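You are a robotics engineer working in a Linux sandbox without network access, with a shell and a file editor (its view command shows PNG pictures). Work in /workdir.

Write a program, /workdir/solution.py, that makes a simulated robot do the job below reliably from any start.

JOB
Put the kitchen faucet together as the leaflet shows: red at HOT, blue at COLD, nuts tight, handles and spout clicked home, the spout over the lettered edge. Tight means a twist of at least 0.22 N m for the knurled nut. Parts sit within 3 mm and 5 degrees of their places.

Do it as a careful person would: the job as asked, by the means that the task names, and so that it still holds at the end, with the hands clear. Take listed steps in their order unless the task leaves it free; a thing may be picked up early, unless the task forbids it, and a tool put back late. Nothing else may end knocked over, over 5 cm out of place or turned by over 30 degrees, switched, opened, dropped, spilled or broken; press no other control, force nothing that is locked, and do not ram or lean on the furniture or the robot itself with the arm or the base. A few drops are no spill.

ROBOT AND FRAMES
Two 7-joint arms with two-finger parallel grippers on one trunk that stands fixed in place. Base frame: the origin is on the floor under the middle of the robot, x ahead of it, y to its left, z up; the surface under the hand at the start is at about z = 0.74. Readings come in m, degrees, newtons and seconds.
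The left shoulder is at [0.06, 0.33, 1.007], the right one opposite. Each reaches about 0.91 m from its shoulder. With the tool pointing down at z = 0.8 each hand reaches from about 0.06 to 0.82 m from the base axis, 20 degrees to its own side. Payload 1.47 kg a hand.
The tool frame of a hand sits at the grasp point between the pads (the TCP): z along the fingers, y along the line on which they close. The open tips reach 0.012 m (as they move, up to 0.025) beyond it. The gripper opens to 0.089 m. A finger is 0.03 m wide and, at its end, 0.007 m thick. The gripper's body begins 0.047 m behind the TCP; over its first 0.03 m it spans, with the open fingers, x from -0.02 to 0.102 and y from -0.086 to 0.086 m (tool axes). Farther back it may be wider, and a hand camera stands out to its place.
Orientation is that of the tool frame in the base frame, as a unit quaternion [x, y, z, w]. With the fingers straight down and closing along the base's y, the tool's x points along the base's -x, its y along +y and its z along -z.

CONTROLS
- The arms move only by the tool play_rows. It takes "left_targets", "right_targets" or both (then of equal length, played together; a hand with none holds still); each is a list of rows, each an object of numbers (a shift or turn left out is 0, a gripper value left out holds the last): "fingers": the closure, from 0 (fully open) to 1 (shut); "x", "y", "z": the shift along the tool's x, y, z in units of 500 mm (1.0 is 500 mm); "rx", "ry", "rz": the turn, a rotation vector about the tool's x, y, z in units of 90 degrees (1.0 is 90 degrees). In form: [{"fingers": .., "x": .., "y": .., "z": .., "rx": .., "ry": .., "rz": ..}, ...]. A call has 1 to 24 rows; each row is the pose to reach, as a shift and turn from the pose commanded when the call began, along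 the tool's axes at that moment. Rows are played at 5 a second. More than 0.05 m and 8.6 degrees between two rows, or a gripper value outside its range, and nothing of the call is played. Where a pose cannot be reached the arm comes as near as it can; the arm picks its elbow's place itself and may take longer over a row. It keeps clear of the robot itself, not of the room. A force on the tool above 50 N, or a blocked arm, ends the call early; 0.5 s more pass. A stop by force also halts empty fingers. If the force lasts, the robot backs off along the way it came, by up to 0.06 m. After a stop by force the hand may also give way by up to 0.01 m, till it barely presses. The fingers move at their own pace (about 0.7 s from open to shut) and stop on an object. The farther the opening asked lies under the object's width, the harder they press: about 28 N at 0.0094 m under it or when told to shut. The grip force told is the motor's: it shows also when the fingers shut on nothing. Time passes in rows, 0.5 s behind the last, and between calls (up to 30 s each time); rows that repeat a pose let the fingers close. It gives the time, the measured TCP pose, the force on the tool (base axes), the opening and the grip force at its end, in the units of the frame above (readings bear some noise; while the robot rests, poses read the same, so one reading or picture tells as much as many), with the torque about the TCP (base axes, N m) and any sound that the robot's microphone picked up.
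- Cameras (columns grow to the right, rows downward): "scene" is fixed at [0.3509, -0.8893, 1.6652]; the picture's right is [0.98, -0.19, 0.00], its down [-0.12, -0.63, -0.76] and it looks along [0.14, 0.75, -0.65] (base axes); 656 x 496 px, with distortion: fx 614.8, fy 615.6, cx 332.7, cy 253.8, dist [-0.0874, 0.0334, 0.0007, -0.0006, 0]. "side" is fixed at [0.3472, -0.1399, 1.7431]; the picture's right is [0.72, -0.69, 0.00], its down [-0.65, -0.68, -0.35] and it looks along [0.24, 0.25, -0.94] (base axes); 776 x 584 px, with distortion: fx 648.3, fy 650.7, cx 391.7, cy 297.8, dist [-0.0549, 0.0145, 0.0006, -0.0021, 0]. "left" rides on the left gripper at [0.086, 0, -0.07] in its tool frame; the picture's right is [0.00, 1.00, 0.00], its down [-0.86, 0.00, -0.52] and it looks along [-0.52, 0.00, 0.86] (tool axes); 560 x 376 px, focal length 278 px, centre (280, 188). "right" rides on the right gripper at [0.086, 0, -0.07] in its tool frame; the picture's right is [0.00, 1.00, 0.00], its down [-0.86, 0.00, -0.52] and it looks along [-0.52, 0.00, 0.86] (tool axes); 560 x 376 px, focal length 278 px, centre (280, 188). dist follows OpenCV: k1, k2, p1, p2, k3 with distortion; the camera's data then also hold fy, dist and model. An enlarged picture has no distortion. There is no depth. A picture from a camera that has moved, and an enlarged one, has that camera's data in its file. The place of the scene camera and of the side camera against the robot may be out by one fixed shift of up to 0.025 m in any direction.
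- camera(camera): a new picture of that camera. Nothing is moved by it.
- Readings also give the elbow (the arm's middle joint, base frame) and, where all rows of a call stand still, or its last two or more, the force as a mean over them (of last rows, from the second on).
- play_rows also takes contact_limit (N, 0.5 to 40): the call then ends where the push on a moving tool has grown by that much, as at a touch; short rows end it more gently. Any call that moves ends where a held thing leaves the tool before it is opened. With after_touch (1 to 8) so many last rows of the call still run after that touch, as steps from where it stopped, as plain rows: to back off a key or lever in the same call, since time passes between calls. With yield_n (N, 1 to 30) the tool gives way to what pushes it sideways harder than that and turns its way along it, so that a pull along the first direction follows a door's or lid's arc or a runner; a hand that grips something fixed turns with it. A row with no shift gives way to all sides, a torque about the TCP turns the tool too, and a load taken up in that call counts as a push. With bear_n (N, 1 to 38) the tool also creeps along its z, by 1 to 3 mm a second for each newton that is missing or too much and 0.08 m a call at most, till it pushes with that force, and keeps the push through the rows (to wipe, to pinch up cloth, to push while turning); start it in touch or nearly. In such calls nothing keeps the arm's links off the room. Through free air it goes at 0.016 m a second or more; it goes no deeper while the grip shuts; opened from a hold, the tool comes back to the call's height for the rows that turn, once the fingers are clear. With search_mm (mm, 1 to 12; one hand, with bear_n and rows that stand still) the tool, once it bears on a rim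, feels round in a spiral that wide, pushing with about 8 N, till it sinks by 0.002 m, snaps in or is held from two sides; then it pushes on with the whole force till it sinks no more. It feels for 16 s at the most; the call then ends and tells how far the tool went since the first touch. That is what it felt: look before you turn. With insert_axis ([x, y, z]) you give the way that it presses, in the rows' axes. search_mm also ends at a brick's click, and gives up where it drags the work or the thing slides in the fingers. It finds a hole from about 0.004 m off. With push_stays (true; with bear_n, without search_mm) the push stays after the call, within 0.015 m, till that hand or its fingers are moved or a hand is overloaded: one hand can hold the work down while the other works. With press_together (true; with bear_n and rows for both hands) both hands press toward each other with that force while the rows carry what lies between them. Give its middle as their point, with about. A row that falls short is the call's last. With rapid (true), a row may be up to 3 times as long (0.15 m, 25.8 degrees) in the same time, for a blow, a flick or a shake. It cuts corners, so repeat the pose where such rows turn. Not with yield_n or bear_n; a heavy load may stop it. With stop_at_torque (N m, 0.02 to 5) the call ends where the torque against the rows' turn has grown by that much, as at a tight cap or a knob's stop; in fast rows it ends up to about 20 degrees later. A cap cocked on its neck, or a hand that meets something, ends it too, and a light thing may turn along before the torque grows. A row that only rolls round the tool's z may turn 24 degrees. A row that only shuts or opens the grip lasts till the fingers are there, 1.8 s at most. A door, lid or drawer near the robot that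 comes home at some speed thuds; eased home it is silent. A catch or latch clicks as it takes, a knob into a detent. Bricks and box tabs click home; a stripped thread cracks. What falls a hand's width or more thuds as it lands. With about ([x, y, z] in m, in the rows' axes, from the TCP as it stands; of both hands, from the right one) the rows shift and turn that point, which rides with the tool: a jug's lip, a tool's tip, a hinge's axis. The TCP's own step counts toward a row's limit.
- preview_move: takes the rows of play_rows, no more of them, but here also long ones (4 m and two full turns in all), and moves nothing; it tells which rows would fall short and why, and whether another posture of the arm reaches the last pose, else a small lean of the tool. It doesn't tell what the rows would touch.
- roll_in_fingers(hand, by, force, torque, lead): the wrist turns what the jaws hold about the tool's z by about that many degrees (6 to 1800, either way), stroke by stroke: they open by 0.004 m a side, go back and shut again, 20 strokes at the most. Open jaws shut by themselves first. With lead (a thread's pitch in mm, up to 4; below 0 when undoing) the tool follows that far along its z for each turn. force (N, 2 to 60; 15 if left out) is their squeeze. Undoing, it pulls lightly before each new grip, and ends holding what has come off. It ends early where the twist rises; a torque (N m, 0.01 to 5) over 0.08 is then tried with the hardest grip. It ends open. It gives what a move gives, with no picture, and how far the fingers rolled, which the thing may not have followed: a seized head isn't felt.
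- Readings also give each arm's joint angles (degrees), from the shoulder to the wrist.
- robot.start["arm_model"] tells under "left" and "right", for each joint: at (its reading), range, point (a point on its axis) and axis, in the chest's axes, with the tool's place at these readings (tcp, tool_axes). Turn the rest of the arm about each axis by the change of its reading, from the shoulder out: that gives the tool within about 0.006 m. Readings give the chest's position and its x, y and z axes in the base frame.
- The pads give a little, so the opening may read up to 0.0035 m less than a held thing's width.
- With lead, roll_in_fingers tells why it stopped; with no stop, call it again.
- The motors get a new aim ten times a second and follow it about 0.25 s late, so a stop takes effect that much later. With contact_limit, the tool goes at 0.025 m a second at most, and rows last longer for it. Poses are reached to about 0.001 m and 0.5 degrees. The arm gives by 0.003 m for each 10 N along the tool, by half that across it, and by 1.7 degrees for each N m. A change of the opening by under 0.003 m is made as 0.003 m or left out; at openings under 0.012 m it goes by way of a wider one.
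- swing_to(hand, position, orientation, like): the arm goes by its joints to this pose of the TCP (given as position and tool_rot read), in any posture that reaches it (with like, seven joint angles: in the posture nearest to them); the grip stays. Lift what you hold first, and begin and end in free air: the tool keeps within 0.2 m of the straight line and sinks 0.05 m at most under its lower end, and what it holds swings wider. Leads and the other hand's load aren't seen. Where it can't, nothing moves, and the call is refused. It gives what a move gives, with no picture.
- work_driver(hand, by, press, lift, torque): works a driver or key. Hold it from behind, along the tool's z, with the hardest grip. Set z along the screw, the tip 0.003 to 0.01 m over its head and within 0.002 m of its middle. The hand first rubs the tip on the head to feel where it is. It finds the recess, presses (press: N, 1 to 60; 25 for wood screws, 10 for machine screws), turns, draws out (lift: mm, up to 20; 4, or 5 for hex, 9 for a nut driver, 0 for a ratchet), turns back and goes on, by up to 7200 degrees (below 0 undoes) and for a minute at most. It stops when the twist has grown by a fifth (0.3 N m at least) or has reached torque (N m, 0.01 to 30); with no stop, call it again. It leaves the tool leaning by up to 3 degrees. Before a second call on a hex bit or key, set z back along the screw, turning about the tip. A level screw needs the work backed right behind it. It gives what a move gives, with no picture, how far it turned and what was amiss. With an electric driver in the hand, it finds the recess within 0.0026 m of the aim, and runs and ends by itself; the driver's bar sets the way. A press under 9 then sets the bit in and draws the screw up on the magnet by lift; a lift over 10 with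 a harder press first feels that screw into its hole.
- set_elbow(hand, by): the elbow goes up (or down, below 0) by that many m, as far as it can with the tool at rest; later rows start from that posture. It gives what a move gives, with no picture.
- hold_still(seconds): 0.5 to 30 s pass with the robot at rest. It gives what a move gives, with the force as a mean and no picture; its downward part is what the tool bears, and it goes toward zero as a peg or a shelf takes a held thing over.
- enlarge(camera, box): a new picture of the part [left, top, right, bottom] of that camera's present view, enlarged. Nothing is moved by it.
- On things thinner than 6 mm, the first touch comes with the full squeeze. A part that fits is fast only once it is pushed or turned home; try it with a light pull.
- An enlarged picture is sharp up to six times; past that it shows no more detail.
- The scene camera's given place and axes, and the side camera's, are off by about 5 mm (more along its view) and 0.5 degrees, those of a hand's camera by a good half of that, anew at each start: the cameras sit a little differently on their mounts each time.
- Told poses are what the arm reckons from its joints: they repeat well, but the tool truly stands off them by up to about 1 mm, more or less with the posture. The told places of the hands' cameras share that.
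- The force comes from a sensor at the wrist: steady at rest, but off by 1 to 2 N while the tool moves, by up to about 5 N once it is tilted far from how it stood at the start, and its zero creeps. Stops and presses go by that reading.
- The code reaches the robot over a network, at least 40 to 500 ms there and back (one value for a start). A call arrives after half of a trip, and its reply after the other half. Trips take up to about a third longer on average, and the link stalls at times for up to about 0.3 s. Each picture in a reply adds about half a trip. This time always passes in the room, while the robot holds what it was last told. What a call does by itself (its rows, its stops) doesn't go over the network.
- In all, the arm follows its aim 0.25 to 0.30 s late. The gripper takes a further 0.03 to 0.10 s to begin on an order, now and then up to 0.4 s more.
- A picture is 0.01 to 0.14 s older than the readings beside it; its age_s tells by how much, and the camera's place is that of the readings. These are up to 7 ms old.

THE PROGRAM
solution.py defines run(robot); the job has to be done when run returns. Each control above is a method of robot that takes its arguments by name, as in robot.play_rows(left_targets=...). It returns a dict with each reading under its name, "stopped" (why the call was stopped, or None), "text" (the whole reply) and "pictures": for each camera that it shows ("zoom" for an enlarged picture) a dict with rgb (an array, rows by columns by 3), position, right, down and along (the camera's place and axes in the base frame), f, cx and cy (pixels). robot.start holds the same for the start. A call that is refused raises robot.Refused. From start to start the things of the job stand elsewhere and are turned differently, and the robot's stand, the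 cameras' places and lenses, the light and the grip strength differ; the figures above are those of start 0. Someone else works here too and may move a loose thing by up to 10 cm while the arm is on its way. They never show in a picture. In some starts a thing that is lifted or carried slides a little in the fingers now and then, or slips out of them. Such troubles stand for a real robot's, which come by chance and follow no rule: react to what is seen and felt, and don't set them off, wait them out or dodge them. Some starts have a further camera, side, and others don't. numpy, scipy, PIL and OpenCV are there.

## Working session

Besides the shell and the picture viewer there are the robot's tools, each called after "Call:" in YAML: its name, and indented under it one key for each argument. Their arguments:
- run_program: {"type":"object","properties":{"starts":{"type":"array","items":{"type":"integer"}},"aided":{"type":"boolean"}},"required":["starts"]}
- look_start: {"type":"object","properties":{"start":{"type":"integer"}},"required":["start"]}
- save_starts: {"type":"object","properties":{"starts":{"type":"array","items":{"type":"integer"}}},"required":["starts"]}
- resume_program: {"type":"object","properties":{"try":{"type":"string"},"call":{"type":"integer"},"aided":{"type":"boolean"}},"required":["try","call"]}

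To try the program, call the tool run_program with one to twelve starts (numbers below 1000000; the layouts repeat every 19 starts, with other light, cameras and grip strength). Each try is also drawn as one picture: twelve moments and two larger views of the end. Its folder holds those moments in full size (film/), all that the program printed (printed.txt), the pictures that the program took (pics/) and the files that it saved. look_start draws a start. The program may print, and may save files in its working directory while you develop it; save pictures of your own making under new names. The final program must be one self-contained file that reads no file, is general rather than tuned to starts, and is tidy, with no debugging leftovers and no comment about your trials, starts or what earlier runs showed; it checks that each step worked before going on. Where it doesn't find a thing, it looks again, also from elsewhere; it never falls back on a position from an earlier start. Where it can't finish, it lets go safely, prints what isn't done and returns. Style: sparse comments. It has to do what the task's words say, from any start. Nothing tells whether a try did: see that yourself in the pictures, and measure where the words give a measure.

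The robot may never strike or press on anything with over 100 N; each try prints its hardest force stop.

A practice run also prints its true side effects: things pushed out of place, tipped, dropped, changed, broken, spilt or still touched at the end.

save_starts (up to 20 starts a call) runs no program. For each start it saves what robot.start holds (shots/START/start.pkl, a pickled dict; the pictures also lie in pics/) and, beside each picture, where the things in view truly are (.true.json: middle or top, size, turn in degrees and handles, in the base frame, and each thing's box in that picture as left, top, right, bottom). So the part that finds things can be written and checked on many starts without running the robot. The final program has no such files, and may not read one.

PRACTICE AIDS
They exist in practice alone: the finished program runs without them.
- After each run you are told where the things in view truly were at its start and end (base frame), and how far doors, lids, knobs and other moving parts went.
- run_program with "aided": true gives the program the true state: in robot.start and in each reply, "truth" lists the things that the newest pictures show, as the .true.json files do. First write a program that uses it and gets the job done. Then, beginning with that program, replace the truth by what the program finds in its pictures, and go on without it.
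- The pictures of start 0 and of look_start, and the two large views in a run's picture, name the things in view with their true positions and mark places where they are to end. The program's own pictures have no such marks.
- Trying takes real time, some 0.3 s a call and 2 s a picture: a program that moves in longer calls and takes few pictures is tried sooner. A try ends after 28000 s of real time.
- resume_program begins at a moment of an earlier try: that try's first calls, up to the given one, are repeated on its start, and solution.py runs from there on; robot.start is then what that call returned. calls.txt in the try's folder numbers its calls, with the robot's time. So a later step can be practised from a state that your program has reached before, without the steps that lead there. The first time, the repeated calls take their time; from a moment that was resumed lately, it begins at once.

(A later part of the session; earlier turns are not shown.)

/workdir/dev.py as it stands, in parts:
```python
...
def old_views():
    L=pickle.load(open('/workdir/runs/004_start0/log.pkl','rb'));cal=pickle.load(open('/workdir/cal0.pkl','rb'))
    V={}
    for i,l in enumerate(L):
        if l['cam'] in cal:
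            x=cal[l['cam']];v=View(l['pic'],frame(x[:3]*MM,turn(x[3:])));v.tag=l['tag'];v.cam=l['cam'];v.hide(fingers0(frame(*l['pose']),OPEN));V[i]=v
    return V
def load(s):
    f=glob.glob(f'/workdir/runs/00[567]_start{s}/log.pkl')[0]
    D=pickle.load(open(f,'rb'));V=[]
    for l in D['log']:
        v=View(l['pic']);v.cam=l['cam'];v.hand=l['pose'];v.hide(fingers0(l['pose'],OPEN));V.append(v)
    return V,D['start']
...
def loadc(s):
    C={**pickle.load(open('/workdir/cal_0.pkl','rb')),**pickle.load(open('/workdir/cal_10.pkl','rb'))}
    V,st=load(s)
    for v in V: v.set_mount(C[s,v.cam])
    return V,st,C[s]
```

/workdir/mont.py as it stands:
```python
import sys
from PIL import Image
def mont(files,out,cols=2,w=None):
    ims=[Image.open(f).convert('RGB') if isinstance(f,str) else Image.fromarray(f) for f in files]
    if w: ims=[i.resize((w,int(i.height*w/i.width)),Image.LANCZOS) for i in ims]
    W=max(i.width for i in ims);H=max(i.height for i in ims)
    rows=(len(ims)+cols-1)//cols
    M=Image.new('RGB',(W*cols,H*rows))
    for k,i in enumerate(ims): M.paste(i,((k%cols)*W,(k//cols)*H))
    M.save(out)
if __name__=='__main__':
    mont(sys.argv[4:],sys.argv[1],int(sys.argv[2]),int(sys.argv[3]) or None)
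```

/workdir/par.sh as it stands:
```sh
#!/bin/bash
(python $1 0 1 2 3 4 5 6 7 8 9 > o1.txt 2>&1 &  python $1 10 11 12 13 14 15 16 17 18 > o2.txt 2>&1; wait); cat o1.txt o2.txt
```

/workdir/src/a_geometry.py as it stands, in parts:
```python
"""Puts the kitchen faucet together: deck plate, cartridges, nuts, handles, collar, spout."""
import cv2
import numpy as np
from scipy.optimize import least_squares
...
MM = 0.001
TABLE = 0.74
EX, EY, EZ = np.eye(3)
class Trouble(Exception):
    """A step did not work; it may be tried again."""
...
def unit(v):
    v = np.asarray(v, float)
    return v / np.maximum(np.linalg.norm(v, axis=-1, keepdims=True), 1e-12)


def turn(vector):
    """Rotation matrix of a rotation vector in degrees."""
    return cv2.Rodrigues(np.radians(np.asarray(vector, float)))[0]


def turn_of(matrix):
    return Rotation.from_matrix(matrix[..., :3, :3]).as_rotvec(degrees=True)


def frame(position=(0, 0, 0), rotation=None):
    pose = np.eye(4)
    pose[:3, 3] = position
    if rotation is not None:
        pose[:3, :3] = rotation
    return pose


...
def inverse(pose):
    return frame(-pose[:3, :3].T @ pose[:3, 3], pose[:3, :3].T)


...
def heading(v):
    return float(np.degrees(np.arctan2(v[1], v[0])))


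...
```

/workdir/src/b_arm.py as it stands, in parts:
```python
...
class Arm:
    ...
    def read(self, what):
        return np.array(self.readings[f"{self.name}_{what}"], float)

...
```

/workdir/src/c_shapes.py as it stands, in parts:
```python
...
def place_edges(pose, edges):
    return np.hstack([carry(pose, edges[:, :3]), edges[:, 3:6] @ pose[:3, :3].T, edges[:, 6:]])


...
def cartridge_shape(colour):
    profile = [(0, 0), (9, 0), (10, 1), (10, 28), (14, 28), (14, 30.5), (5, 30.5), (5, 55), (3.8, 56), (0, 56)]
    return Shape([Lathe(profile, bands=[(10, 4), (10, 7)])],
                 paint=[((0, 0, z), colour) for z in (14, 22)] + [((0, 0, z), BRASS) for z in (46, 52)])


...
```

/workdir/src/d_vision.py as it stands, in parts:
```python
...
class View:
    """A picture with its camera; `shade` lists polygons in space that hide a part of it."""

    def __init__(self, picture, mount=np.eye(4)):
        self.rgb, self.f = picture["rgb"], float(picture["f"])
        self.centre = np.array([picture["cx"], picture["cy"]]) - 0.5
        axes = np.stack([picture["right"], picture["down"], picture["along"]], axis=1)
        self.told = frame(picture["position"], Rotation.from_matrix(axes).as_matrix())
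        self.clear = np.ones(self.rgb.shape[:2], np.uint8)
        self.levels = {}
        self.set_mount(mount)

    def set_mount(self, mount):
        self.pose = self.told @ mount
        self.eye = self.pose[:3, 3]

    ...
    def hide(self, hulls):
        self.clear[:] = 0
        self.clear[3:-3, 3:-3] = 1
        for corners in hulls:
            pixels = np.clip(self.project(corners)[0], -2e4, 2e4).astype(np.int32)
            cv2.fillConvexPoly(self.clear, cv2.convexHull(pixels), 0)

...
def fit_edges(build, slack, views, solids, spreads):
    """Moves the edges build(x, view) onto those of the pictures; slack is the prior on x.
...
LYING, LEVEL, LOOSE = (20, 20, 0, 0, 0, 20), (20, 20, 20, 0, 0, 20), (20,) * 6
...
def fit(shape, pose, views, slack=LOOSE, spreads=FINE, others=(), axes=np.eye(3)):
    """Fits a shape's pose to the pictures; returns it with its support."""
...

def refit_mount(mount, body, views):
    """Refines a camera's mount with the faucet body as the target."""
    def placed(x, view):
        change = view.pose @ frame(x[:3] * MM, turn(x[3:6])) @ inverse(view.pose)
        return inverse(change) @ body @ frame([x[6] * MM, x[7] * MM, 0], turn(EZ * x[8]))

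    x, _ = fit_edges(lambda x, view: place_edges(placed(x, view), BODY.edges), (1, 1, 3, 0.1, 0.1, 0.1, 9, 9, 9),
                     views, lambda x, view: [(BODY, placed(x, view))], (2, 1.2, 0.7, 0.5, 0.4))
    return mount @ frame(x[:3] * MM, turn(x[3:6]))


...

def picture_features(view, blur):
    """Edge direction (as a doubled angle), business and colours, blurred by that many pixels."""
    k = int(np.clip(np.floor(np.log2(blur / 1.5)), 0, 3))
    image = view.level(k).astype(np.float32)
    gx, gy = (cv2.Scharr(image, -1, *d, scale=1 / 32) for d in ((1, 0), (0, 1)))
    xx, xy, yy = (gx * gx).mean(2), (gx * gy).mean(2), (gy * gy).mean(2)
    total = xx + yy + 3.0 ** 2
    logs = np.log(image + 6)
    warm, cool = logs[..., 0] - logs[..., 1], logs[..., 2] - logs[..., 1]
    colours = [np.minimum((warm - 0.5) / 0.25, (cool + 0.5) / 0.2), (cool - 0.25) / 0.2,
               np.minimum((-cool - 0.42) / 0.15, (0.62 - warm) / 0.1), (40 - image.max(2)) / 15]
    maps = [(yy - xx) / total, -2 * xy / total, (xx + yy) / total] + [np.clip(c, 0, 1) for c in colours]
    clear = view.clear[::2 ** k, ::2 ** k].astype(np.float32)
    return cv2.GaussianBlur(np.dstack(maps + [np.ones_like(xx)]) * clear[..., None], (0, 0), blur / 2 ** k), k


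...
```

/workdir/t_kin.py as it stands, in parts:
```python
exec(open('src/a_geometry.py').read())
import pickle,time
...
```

```bash
cd /workdir && cat > t10.py <<'E'
from dev import *
SH={'hot cartridge':cartridge_shape(RED),'cold cartridge':cartridge_shape(BLUE),'knurled nut':NUT,'spout collar':COLLAR}
M=pickle.load(open('mounts.pkl','rb'))
for s in (2,9,13,6):
    V,st,B=loadc(s);Bt=frame(np.round(B[:3,3],2))
    for n in SIDES:
        m=inverse(V[0 if n=='right' else 4].told)@V[0 if n=='right' else 4].pose
        print(s,n,(m[:3,3]/MM).round(1),turn_of(m).round(2),'BA',(M[s,n][:3,3]/MM).round(1),turn_of(M[s,n]).round(2))
    for v in V:
        p,su=fit(BODY,Bt,[v],(9,9,9,0,0,3),(3,2,1.2,0.7,0.5))
        print('  ',v.cam,((p[:3,3]-Bt[:3,3])/MM).round(1),'%.2f %.2f'%(heading(p[:,0]),su),(inverse(v.hand)@v.told)[:3,3])
E
python t10.py
```

```text
2 left [ 3.8  0.1 -1.8] [ 0.06 -0.05  0.73] BA [ 3.8 -0.1  1.8] [ 0.25 -0.05  0.77]
2 right [0.9 2.3 0. ] [ 0.05 -0.03  0.47] BA [ 1.4  2.5 -0.9] [ 0.11 -0.12  0.43]
   right [ 0.5  0.6 -0.2] -0.53 0.35 [ 0.0854  0.0002 -0.0686]
   right [ 0.4  0.5 -0.1] -0.41 0.40 [ 0.0857  0.0002 -0.0682]
   right [0.3 0.3 0.1] -0.38 0.35 [ 0.0861  0.0004 -0.0684]
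   right [ 0.5  0.6 -0.2] -0.33 0.33 [ 0.0863 -0.0004 -0.0684]
   left [-1.4  0.6  0.1] -0.65 0.34 [ 0.0862  0.0005 -0.0692]
   left [-1.3  0.5 -1.3] -0.62 0.39 [ 0.0854  0.0003 -0.0695]
   left [-1.4  0.6 -0. ] -0.58 0.35 [ 0.0859 -0.0005 -0.0692]
   left [-1.3  0.5 -0.3] -0.54 0.36 [ 0.0868 -0.0002 -0.0692]
9 left [3.9 0.1 3.1] [-0.04 -0.42  1.08] BA [ 4.3 -0.3  2.8] [-0.04 -0.49  1.08]
9 right [ 1.2 -0.7 -3.4] [0.11 0.08 0.09] BA [ 1.6 -1.  -5.6] [0.07 0.01 0.12]
   right [0.  0.2 0.3] -0.23 0.36 [ 0.0861  0.0005 -0.069 ]
   right [ 0.3  0.3 -0.1] -0.18 0.35 [ 0.0864  0.0003 -0.0685]
   right [ 0.3 -0.   0.2] -0.16 0.34 [ 0.0861 -0.0001 -0.0685]
   right [ 0.4  0.4 -0.1] -0.18 0.34 [ 0.086  -0.0001 -0.0689]
   left [-5.  -1.2  0.3] -1.32 0.34 [ 0.0866 -0.0003 -0.0694]
   left [-4.5 -1.1 -0.7] -1.14 0.33 [ 0.0863  0.0005 -0.0693]
   left [-4.7 -1.3 -0.3] -1.18 0.34 [ 0.0862  0.0002 -0.0697]
   left [-4.6 -1.3 -0. ] -1.25 0.32 [ 0.0861 -0.0003 -0.0693]
13 left [ -1.6  -3.7 -10.2] [-0.02  0.06 -0.43] BA [-1.8 -2.9 -5.7] [ 0.15  0.1  -0.48]
13 right [-1.8 -2.8 -8.4] [ 0.06 -0.03 -0.19] BA [-1.6 -3.3 -8.7] [ 0.02 -0.04 -0.18]
   right [-2.4  1.   0.2] 0.32 0.38 [ 0.0864  0.     -0.0682]
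   right [-2.2  0.9 -0.4] 0.38 0.31 [ 0.0858 -0.0007 -0.0686]
   right [-2.2  1.  -0.2] 0.33 0.30 [ 0.0854 -0.0001 -0.0686]
   right [-2.1  0.7  0.2] 0.29 0.30 [ 0.0864  0.0002 -0.0687]
   left [-0.5  1.7  0.1] 0.11 0.36 [ 0.0858 -0.0004 -0.0689]
   left [-0.4  1.5  0.1] 0.17 0.36 [ 0.0862 -0.0001 -0.069 ]
   left [-0.4  1.4 -0.1] 0.22 0.39 [ 0.0859  0.0002 -0.069 ]
   left [-0.3  0.8 -0.7] 0.24 0.35 [ 0.0859 -0.0001 -0.0688]
6 left [0.3 0.7 3.8] [ 0.03 -0.01  0.09] BA [0.2 0.5 2.8] [-0.    0.    0.03]
6 right [-2.1  3.9 -0.9] [-0.4  -0.3  -0.18] BA [-2.4  4.1  1. ] [-0.28 -0.26 -0.18]
   right [-0.   0.5 -0.3] -0.01 0.36 [ 0.0861 -0.0004 -0.0687]
   right [-0.4  0.3 -0.3] 0.02 0.34 [ 0.086   0.0004 -0.0688]
   right [-0.4  0.4 -0.1] 0.04 0.34 [ 0.0863  0.0005 -0.0685]
   right [-0.4  0.1 -0.1] -0.02 0.31 [ 0.0872  0.0001 -0.0685]
   left [-0.2  0.4  0.2] -0.11 0.37 [ 0.0858  0.0006 -0.0698]
   left [-0.2  0.2  0. ] -0.20 0.33 [ 0.0857 -0.0003 -0.0697]
   left [0.2 0.6 0.3] -0.03 0.35 [ 0.0863 -0.0005 -0.0695]
   left [ 0.1 -0.8 -0.7] -0.08 0.30 [ 0.0863  0.0004 -0.0694]
```

```bash
cd /workdir && python - <<'E'
s=open('src/d_vision.py').read()
i=s.index('def refit_mount');j=s.index('def picture_features')
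s=s[:i]+'''def calibrate(views):
    """How the two hand cameras truly sit, and the points in space of features that views share."""
    sift = cv2.SIFT_create(1500, contrastThreshold=0.02)
    features = []
    for view in views:
        points, marks = sift.detectAndCompute(cv2.cvtColor(view.rgb, cv2.COLOR_RGB2GRAY), view.clear)
        pixels = np.array([point.pt for point in points]) - 0.25
        features.append((np.c_[(pixels - view.centre) / view.f, np.ones(len(pixels))], marks))
    pairs = []
    for i, j in combinations(range(len(views)), 2):
        (rays_a, marks_a), (rays_b, marks_b) = features[i], features[j]
        likeness = unit(marks_a) @ unit(marks_b).T
        second, best = np.partition(likeness, -2, axis=1)[:, -2:].T
        pairs += [(i, j, rays_a[k], rays_b[likeness[k].argmax()])
                  for k in np.flatnonzero(1 - best < 0.62 * (1 - second))]
    if len(pairs) < 100:
        raise Trouble("too few features to calibrate the hand cameras")
    first, second, rays_a, rays_b = map(np.array, zip(*pairs))
    told = np.array([view.told for view in views])
    hands = [list(SIDES).index(view.hand) for view in views]

    def mounts(x):
        return np.array([frame(part[:3] * MM, turn(part[3:])) for part in x.reshape(2, 6)])

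    def meet(x):
        poses = told @ mounts(x)[hands]
        a = np.einsum("nij,nj->ni", poses[first, :3, :3], rays_a)
        b = np.einsum("nij,nj->ni", poses[second, :3, :3], rays_b)
        base, normal = poses[second, :3, 3] - poses[first, :3, 3], np.cross(a, b)
        square = (normal ** 2).sum(1)
        s, t = ((np.cross(base, ray) * normal).sum(1) / square for ray in (b, a))
        miss = (base * normal).sum(1) / np.sqrt(square) / np.hypot(s, t) * 556
        return miss, poses[first, :3, 3] + a * s[:, None], np.minimum(s, t)

    x = np.zeros(12)
    miss, points, depth = meet(x)
    good = (abs(miss) < 25) & (depth > 0.1) & (depth < 0.7) & (points[:, 2] > TABLE - 0.05)
    for scale in (4, 1.2, 0.5):
        x = least_squares(lambda x: np.r_[meet(x)[0][good], x * np.tile([0.1, 0.1, 0.1, 1, 1, 1], 2)], x,
                          loss="cauchy", f_scale=scale).x
    miss, points, _ = meet(x)
    return dict(zip(SIDES, mounts(x))), points[good & (abs(miss) < 1)]


def refit_mounts(mounts, body, views):
    """Refines the cameras' mounts with the faucet body, whose height is known, as the target."""
    def change(x, hand):
        part = x[6 * list(SIDES).index(hand):][:6]
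        return frame(part[:3] * MM, turn(part[3:]))

    def placed(x, view):
        moved = body @ frame([x[12] * MM, x[13] * MM, 0], turn(EZ * x[14]))
        return view.pose @ inverse(view.pose @ change(x, view.hand)) @ moved

    x, _ = fit_edges(lambda x, view: place_edges(placed(x, view), BODY.edges),
                     [0.5, 0.5, 2, 0.05, 0.05, 0.05] * 2 + [9] * 3, views,
                     lambda x, view: [(BODY, placed(x, view))], (2, 1.2, 0.7, 0.5, 0.4))
    return {hand: mounts[hand] @ change(x, hand) for hand in SIDES}


'''+s[j:]
s=s.replace('''    """A picture with its camera; `shade` lists polygons in space that hide a part of it."""

    def __init__(self, picture, mount=np.eye(4)):
        self.rgb, self.f = picture["rgb"], float(picture["f"])''','''    """A picture with its camera; `clear` masks what the gripper does not hide."""

    def __init__(self, picture, hand=None, mount=np.eye(4)):
        self.rgb, self.f, self.hand = picture["rgb"], float(picture["f"]), hand''')
open('src/d_vision.py','w').write(s)
s=open('src/a_geometry.py').read()
s=s.replace('import cv2\n','from itertools import combinations\n\nimport cv2\n');open('src/a_geometry.py','w').write(s)
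s=open('dev.py').read()
s=s.replace("View(l['pic'],frame(","View(l['pic'],l['cam'],frame(").replace("v=View(l['pic']);v.cam=l['cam'];v.hand=l['pose']","v=View(l['pic'],l['cam']);v.cam=l['cam'];v.tcp=l['pose']")
open('dev.py','w').write(s)
E
cat > t10.py <<'E'
from dev import *
SH={'hot cartridge':cartridge_shape(RED),'cold cartridge':cartridge_shape(BLUE),'knurled nut':NUT,'spout collar':COLLAR}
out={}
for s in map(int,sys.argv[1:]):
    V,st,B=loadc(s);Bt=frame(np.round(B[:3,3],2));t0=time.time()
    M,pts=calibrate(V);t1=time.time();txt=f'{s} {len(pts)} %.1f'%(t1-t0)
    for stage in(0,1):
        if stage: M=refit_mounts(M,B,V)
        for v in V: v.set_mount(M[v.hand])
        B,su=fit(BODY,Bt,V,LYING)
        for n in SIDES:
            p,su=fit(BODY,Bt,[v for v in V if v.hand==n],(9,9,9,0,0,3));txt+=' %s %.2f'%(((p[:3,3]-Bt[:3,3])/MM).round(1),heading(p[:,0]))
        txt+=' |'
    e=[np.linalg.norm(fit(SH[t['name']],frame([*t['centre'][:2],TABLE]),V,LYING)[0][:2,3]-t['centre'][:2])/MM for t in st['truth'] if t['name'] in SH]
    print(txt,np.round(e,1),flush=True)
    for n in SIDES: out[s,n]=M[n]
    out[s]=B;out[s,'pts']=pts
pickle.dump(out,open(f'cal2_{sys.argv[1]}.pkl','wb'))
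E
./par.sh t10.py
```

```text
0 1335 1.9 [-0.5 -0.  -0.3] -0.15 [-0.6 -0.5 -0.2] -0.09 | [-0.6  0.1  0.2] -0.17 [-0.6 -0.5  0. ] -0.08 | [0.6 0.7 1.  1.1 0.9]
1 973 1.7 [ 0.4 -0.4 -0.3] -0.09 [ 0.4 -0.9 -0.7] -0.13 | [ 0.3 -0.4  0.3] -0.13 [ 0.3 -0.9 -0. ] -0.12 | [0.4 1.1 0.6 0.8 0.4]
2 1164 1.8 [-0.   0.7 -1.7] -0.19 [ 0.1  0.8 -1.5] -0.17 | [-0.   0.8 -0.1] -0.17 [ 0.   0.7 -0. ] -0.16 | [1.2 1.6 1.6 1.7 2.3]
3 1201 1.9 [-0.2 -0.5 -2.6] -0.08 [-0.3 -0.3 -2.4] -0.15 | [-0.3 -0.8 -0.2] -0.11 [-0.3 -0.4 -0.2] -0.15 | [0.9 0.8 0.1 1.  1. ]
4 1187 1.8 [ 0.4 -0.8 -2. ] -0.10 [ 0.5 -0.5 -2. ] -0.07 | [ 0.4 -0.7 -0.1] -0.09 [ 0.5 -0.6 -0.1] -0.08 | [1.  0.5 0.9 0.5 0.5]
5 1189 1.8 [ 0.1 -1.1 -1.3] -0.16 [-0.1 -0.9 -1.2] -0.19 | [-0.  -1.1 -0.1] -0.19 [-0.  -1.  -0.1] -0.22 | [1.1 0.7 0.6 0.7 1. ]
6 1407 2.1 [-0.1  0.3 -0.9] -0.12 [-0.1  0.2 -1.2] -0.11 | [-0.1  0.2  0. ] -0.14 [-0.1  0.2 -0.1] -0.12 | [0.4 0.2 1.1 1.1 0.9]
7 865 2.0 [-0.2  0.3 -0.3] 0.15 [-0.   0.  -0.9] 0.16 | [-0.2  0.2  0.2] 0.14 [-0.1 -0.1  0. ] 0.18 | [0.3 0.4 1.4 0.6 0.4]
8 1328 2.0 [-0.1 -0.3 -2.4] -0.12 [ 0.1 -0.3 -2.6] -0.09 | [-0.1 -0.2  0. ] -0.09 [-0.  -0.4 -0. ] -0.06 | [0.3 0.5 0.3 0.2 0.8]
9 948 2.0 [-0.   0.5 -0.1] 0.11 [-0.   0.7 -0.2] 0.10 | [-0.1  0.4 -0.1] 0.09 [-0.1  0.6 -0. ] 0.08 | [0.7 1.3 0.6 0.6 0.5]
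10 1076 1.8 [ 0.6  0.6 -2.1] 0.02 [ 0.6  0.7 -2. ] -0.04 | [ 0.5  0.6 -0. ] -0.01 [ 0.5  0.6 -0.1] -0.02 | [1.6 0.9 1.4 1.8 1. ]
11 1301 1.9 [ 0.3  0.3 -1.2] -0.01 [ 0.4 -0.2 -0.9] 0.02 | [0.1 0.4 0.3] -0.03 [ 0.2 -0.3  0. ] 0.04 | [1.1 0.7 0.4 1.2 0.3]
12 1223 1.8 [ 0.  -0.7 -0.6] 0.14 [-0.1 -0.5 -1.2] 0.13 | [-0.1 -0.7  0. ] 0.12 [-0.1 -0.6 -0.1] 0.12 | [0.1 1.1 0.8 1.  0.9]
13 1113 1.9 [-0.8  0.9 -0.9] -0.09 [-1.   0.7 -0.8] -0.05 | [-0.9  1.   0. ] -0.11 [-1.   0.7  0.1] -0.05 | [1.9 1.3 1.7 1.8 2.2]
14 1243 1.9 [ 0.  -0.3 -1.9] -0.16 [-0.  -0.3 -1.8] -0.16 | [-0.1 -0.3  0. ] -0.18 [-0.1 -0.5 -0.1] -0.17 | [1.3 0.6 0.6 0.2 0.9]
15 1391 1.9 [ 0.  -0.9 -0.7] -0.15 [ 0.2 -0.6 -0.8] -0.16 | [ 0.1 -0.8 -0.2] -0.12 [ 0.1 -0.5 -0.1] -0.13 | [1.3 0.4 0.3 0.3 0.8]
16 1106 1.9 [-0.1  1.1 -0.2] 0.25 [-0.2  0.7 -0.5] 0.22 | [-0.3  0.9  0.1] 0.17 [-0.3  0.6  0.1] 0.23 | [2.1 1.1 1.7 2.  1.4]
17 1057 1.9 [-0.7 -0.3 -1.3] -0.18 [-0.7  0.1 -1.1] -0.22 | [-0.8 -0.3 -0.1] -0.18 [-0.7  0.  -0.2] -0.21 | [0.4 1.1 0.7 0.7 0.1]
18 1616 2.0 [ 0.6 -0.9 -1.6] -0.23 [ 0.6 -1.  -1.5] -0.22 | [ 0.6 -0.8  0.1] -0.23 [ 0.6 -1.   0.1] -0.21 | [0.9 1.7 0.9 1.5 1. ]
```

```bash
cd /workdir; ls -la . src; wc -l src/*.py *.py; cat src/a_geometry.py src/b_arm.py
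```

```text
.:
total 716
drwxr-xr-x  9 agent agent   4096 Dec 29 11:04 .
drwxr-xr-x 22 root  root    4096 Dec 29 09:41 ..
drwxr-xr-x  2 agent agent   4096 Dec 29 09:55 __pycache__
-rw-r--r--  1 agent agent   2356 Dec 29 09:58 ba0.py
-rw-r--r--  1 agent agent    293 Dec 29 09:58 cal0.pkl
-rw-r--r--  1 agent agent 283852 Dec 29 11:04 cal2_0.pkl
-rw-r--r--  1 agent agent 272003 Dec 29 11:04 cal2_10.pkl
-rw-r--r--  1 agent agent   5107 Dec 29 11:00 cal_0.pkl
-rw-r--r--  1 agent agent   4613 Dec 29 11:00 cal_10.pkl
-rw-r--r--  1 agent agent   3204 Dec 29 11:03 dev.py
-rw-r--r--  1 agent agent    474 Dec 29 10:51 exp.py
-rw-r--r--  1 agent agent   3397 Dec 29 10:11 fing.pkl
-rw-r--r--  1 agent agent   1497 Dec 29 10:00 meas.py
-rw-r--r--  1 agent agent    566 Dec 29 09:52 mont.py
-rw-r--r--  1 agent agent   6441 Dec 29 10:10 mounts.pkl
-rw-r--r--  1 agent agent   1279 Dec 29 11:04 o1.txt
-rw-r--r--  1 agent agent   1156 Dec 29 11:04 o2.txt
-rwxr-xr-x  1 agent agent    137 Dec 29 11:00 par.sh
drwxr-xr-x  2 agent agent   4096 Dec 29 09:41 pics
drwxr-xr-x 38 agent agent   4096 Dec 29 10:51 runs
drwxr-xr-x 21 agent agent   4096 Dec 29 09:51 shots
-rw-r--r--  1 agent agent    370 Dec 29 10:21 sl.py
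-rw-r--r--  1 agent agent    146 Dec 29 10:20 solution.py
-rw-r--r--  1 agent agent    278 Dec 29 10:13 spout0.pkl
drwxr-xr-x  2 agent agent   4096 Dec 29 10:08 src
drwxr-xr-x  3 agent agent   4096 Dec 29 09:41 start0
-rw-r--r--  1 agent agent   1519 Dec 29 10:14 survey_collect.py
-rw-r--r--  1 agent agent   1312 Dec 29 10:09 t1.py
-rw-r--r--  1 agent agent    946 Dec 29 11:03 t10.py
-rw-r--r--  1 agent agent   1028 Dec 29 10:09 t2.py
-rw-r--r--  1 agent agent   2035 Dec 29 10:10 t3.py
-rw-r--r--  1 agent agent   2142 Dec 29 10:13 t4.py
-rw-r--r--  1 agent agent    894 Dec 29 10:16 t5.py
-rw-r--r--  1 agent agent   1746 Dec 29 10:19 t6.py
-rw-r--r--  1 agent agent   1155 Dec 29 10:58 t7.py
-rw-r--r--  1 agent agent   1870 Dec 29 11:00 t8.py
-rw-r--r--  1 agent agent   1308 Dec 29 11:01 t9.py
-rw-r--r--  1 agent agent    864 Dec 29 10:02 t_kin.py
drwxr-xr-x  2 agent agent   4096 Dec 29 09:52 v
-rw-r--r--  1 agent agent   3051 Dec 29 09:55 xl.py
-rw-r--r--  1 agent agent   3986 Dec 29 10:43 xlib.py

src:
total 52
drwxr-xr-x 2 agent agent  4096 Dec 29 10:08 .
drwxr-xr-x 9 agent agent  4096 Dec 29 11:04 ..
-rw-r--r-- 1 agent agent  2128 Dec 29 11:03 a_geometry.py
-rw-r--r-- 1 agent agent  6420 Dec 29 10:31 b_arm.py
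-rw-r--r-- 1 agent agent  8284 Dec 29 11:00 c_shapes.py
-rw-r--r-- 1 agent agent 16589 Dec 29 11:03 d_vision.py
   84 src/a_geometry.py
  141 src/b_arm.py
  169 src/c_shapes.py
  330 src/d_vision.py
   46 ba0.py
   62 dev.py
    9 exp.py
   27 meas.py
   12 mont.py
    7 sl.py
    2 solution.py
   31 survey_collect.py
   15 t1.py
   18 t10.py
   20 t2.py
   37 t3.py
   39 t4.py
   17 t5.py
   25 t6.py
   18 t7.py
   27 t8.py
   19 t9.py
   15 t_kin.py
   61 xl.py
   75 xlib.py
 1306 total
"""Puts the kitchen faucet together: deck plate, cartridges, nuts, handles, collar, spout."""
from itertools import combinations

import cv2
import numpy as np
from scipy.optimize import least_squares
from scipy.spatial.transform import Rotation

MM = 0.001
TABLE = 0.74
EX, EY, EZ = np.eye(3)


class Trouble(Exception):
    """A step did not work; it may be tried again."""


# ---------------------------------------------------------------- geometry

def unit(v):
    v = np.asarray(v, float)
    return v / np.maximum(np.linalg.norm(v, axis=-1, keepdims=True), 1e-12)


def turn(vector):
    """Rotation matrix of a rotation vector in degrees."""
    return cv2.Rodrigues(np.radians(np.asarray(vector, float)))[0]


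def turn_of(matrix):
    return Rotation.from_matrix(matrix[..., :3, :3]).as_rotvec(degrees=True)


def frame(position=(0, 0, 0), rotation=None):
    pose = np.eye(4)
    pose[:3, 3] = position
    if rotation is not None:
        pose[:3, :3] = rotation
    return pose


def spun(vector):
    return frame(rotation=turn(vector))


def inverse(pose):
    return frame(-pose[:3, :3].T @ pose[:3, 3], pose[:3, :3].T)


def carry(pose, points):
    return np.asarray(points) @ pose[:3, :3].T + pose[:3, 3]


def shifted(pose, by):
    return frame(pose[:3, 3] + by, pose[:3, :3])


def angle_between(a, b):
    return float(np.degrees(np.arccos(np.clip(unit(a) @ unit(b), -1, 1))))


def aligning(a, b):
    """The least rotation that takes direction a to direction b."""
    axis = np.cross(a, b)
    if np.linalg.norm(axis) < 1e-9:
        axis = np.cross(a, EX if abs(unit(a)[0]) < 0.9 else EY)
    return turn(unit(axis) * angle_between(a, b))


def gap(a, b):
    """Distance and angle between two poses."""
    return (float(np.linalg.norm(a[:3, 3] - b[:3, 3])),
            float(np.linalg.norm(turn_of(a[:3, :3].T @ b[:3, :3]))))


def heading(v):
    return float(np.degrees(np.arctan2(v[1], v[0])))


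def hand_axes(yaw, pitch=0.0):
    """Fingers down, pitched so that they point to the heading yaw; the camera trails."""
    return turn(EZ * yaw) @ turn(-EY * pitch) @ np.diag([-1.0, 1.0, -1.0])


# ---------------------------------------------------------------- arms

OPEN = 0.0887
SIDES = {"left": 1.0, "right": -1.0}


def tip_reach(width):
    """How far the fingertips stand beyond the TCP at an opening."""
    link = 0.0355 - (OPEN - width) / 2
    return float(np.sqrt(0.055 ** 2 - link ** 2) - 0.030)


class Arm:
    """One arm: its kinematics, its readings and its moves."""

    def __init__(self, robot, readings, name):
        self.robot, self.readings, self.name, self.side = robot, readings, name, SIDES[name]
        model = readings["arm_model"][name]
        chest = frame(readings["chest position"], np.array(readings["chest axes"]).T)
        self.points = carry(chest, model["point"])
        self.axes = unit(model["axis"]) @ chest[:3, :3].T
        self.zero = np.array(model["at"])
        self.limits = np.array(model["range"])
        self.home = chest @ frame(model["tcp"], np.array(model["tool_axes"]).T)
        self.shoulder = self.points[0]
        self.aim = self.pose
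        self.mount = np.eye(4)

    def read(self, what):
        return np.array(self.readings[f"{self.name}_{what}"], float)

    @property
    def pose(self):
        return frame(self.read("position"), Rotation.from_quat(self.read("tool_rot")).as_matrix())

    @property
    def width(self):
        return float(self.read("width"))

    def forward(self, joints):
        pose, points, axes = np.eye(4), [], []
        for point, axis, angle in zip(self.points, self.axes, joints - self.zero):
            points.append(carry(pose, point))
            axes.append(pose[:3, :3] @ axis)
            rotation = turn(axis * angle)
            pose = pose @ frame(point - rotation @ point, rotation)
        return pose @ self.home, np.array(points), np.array(axes)

    def solve(self, pose, margin=0.0):
        """Joint angles with the elbow up for a pose, or None; margin is spare reach."""
        wrist = pose[:3, 3] - 0.247 * pose[:3, 2] - self.shoulder
        if np.linalg.norm(wrist) > 0.725 - margin:
            return None
        joints = np.array([-self.side * heading(wrist), 25, 0, 80, 0, 70, 0], float)
        moving = [0, 1, 3, 4, 5, 6]
        now, _, axes = self.forward(joints)
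        joints[6] = turn_of(pose[:3, :3] @ (aligning(now[:3, 2], pose[:3, 2]) @ now[:3, :3]).T) \
            @ pose[:3, 2] * np.sign(axes[6] @ now[:3, 2])
        for _ in range(40):
            now, points, axes = self.forward(joints)
            error = np.r_[pose[:3, 3] - now[:3, 3],
                          0.3 * cv2.Rodrigues(pose[:3, :3] @ now[:3, :3].T)[0].ravel()]
            if np.linalg.norm(error) < 0.2 * MM:
                joints[[4, 6]] = (joints[[4, 6]] + 180) % 360 - 180
                inside = np.all((joints > self.limits[:, 0] + 1) & (joints < self.limits[:, 1] - 1))
                spare = 0.647 - np.linalg.norm(points[4] - self.shoulder)
                return joints if inside and spare > margin else None
            jacobian = np.hstack([np.cross(axes, now[:3, 3] - points), 0.3 * axes])[moving].T
            step = np.degrees(np.linalg.solve(jacobian.T @ jacobian + 2e-5 * np.eye(6),
                                              jacobian.T @ error))
            joints[moving] += step * min(1.0, 20 / np.abs(step).max())
            joints[3] = max(joints[3], 27)
        return None

    def call(self, control, **arguments):
        reply = getattr(self.robot, control)(**arguments)
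        self.readings.update(reply)
        return reply

    def rows(self, poses, width=None):
        rows = []
        for pose in poses:
            step = inverse(self.aim) @ pose
            values = np.r_[step[:3, 3] / 0.5, turn_of(step) / 90]
            rows.append(dict(zip(("x", "y", "z", "rx", "ry", "rz"), map(float, values))))
            if width is not None:
                rows[-1]["fingers"] = float(np.clip(1 - width / OPEN, 0, 1))
        return {self.name + "_targets": rows}

    def play(self, poses, width=None, **options):
        reply = self.call("play_rows", **self.rows(poses, width), **options)
        self.aim = self.pose if reply["stopped"] or "bear_n" in options else poses[-1]
        return reply

    def line(self, start, goal, step=0.04, roll=None):
        """Poses on the straight way; roll is the wrist's turn, where it is not the shortest."""
        roll = 0.0 if roll is None else roll
        swing = turn_of(goal[:3, :3] @ turn(-EZ * roll) @ start[:3, :3].T)
        most = np.linalg.norm(swing + roll * start[:3, 2]), np.linalg.norm(swing + roll * goal[:3, 2])
        count = int(max(1, np.ceil(gap(start, goal)[0] / step), np.ceil(max(most) / 7.5)))
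        return [frame(start[:3, 3] + s * (goal[:3, 3] - start[:3, 3]),
                      turn(swing * s) @ start[:3, :3] @ turn(EZ * roll * s))
                for s in np.arange(1, count + 1) / count]

    def roll_between(self, joints, goal_joints):
        return float(-self.side * (goal_joints[6] - joints[6]))

    def follow(self, poses, width=None, **options):
        for first in range(0, len(poses), 21):
            reply = self.play(poses[first:first + 21], width, **options)
            if reply["stopped"]:
                break
        return reply

    def move(self, goal, width=None, step=0.04, **options):
        return self.follow(self.line(self.aim, goal, step), width, **options)

    def travel(self, goal, width=None, step=0.04):
        """A free move that turns the wrist the way round that its range allows."""
        joints = self.solve(goal)
        if joints is None:
            raise Trouble(f"the {self.name} hand cannot reach a pose")
        roll = self.roll_between(self.read("joint angles"), joints)
        reply = self.follow(self.line(self.aim, goal, step, roll), width)
        if gap(self.pose, goal)[0] > 0.01 or gap(self.pose, goal)[1] > 4:
            raise Trouble(f"the {self.name} hand fell short: {reply['stopped']}")

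    def swing(self, goal):
        """Goes by the joints, which restores the posture with the elbow up."""
        quaternion = Rotation.from_matrix(goal[:3, :3]).as_quat()
        self.call("swing_to", hand=self.name, position=goal[:3, 3].tolist(),
                  orientation=quaternion.tolist(), like=self.solve(goal).tolist())
        self.aim = self.pose

    def rest(self, seconds=0.5):
        self.call("hold_still", seconds=seconds)

    def grip(self, width):
        self.play([self.aim], width)
```

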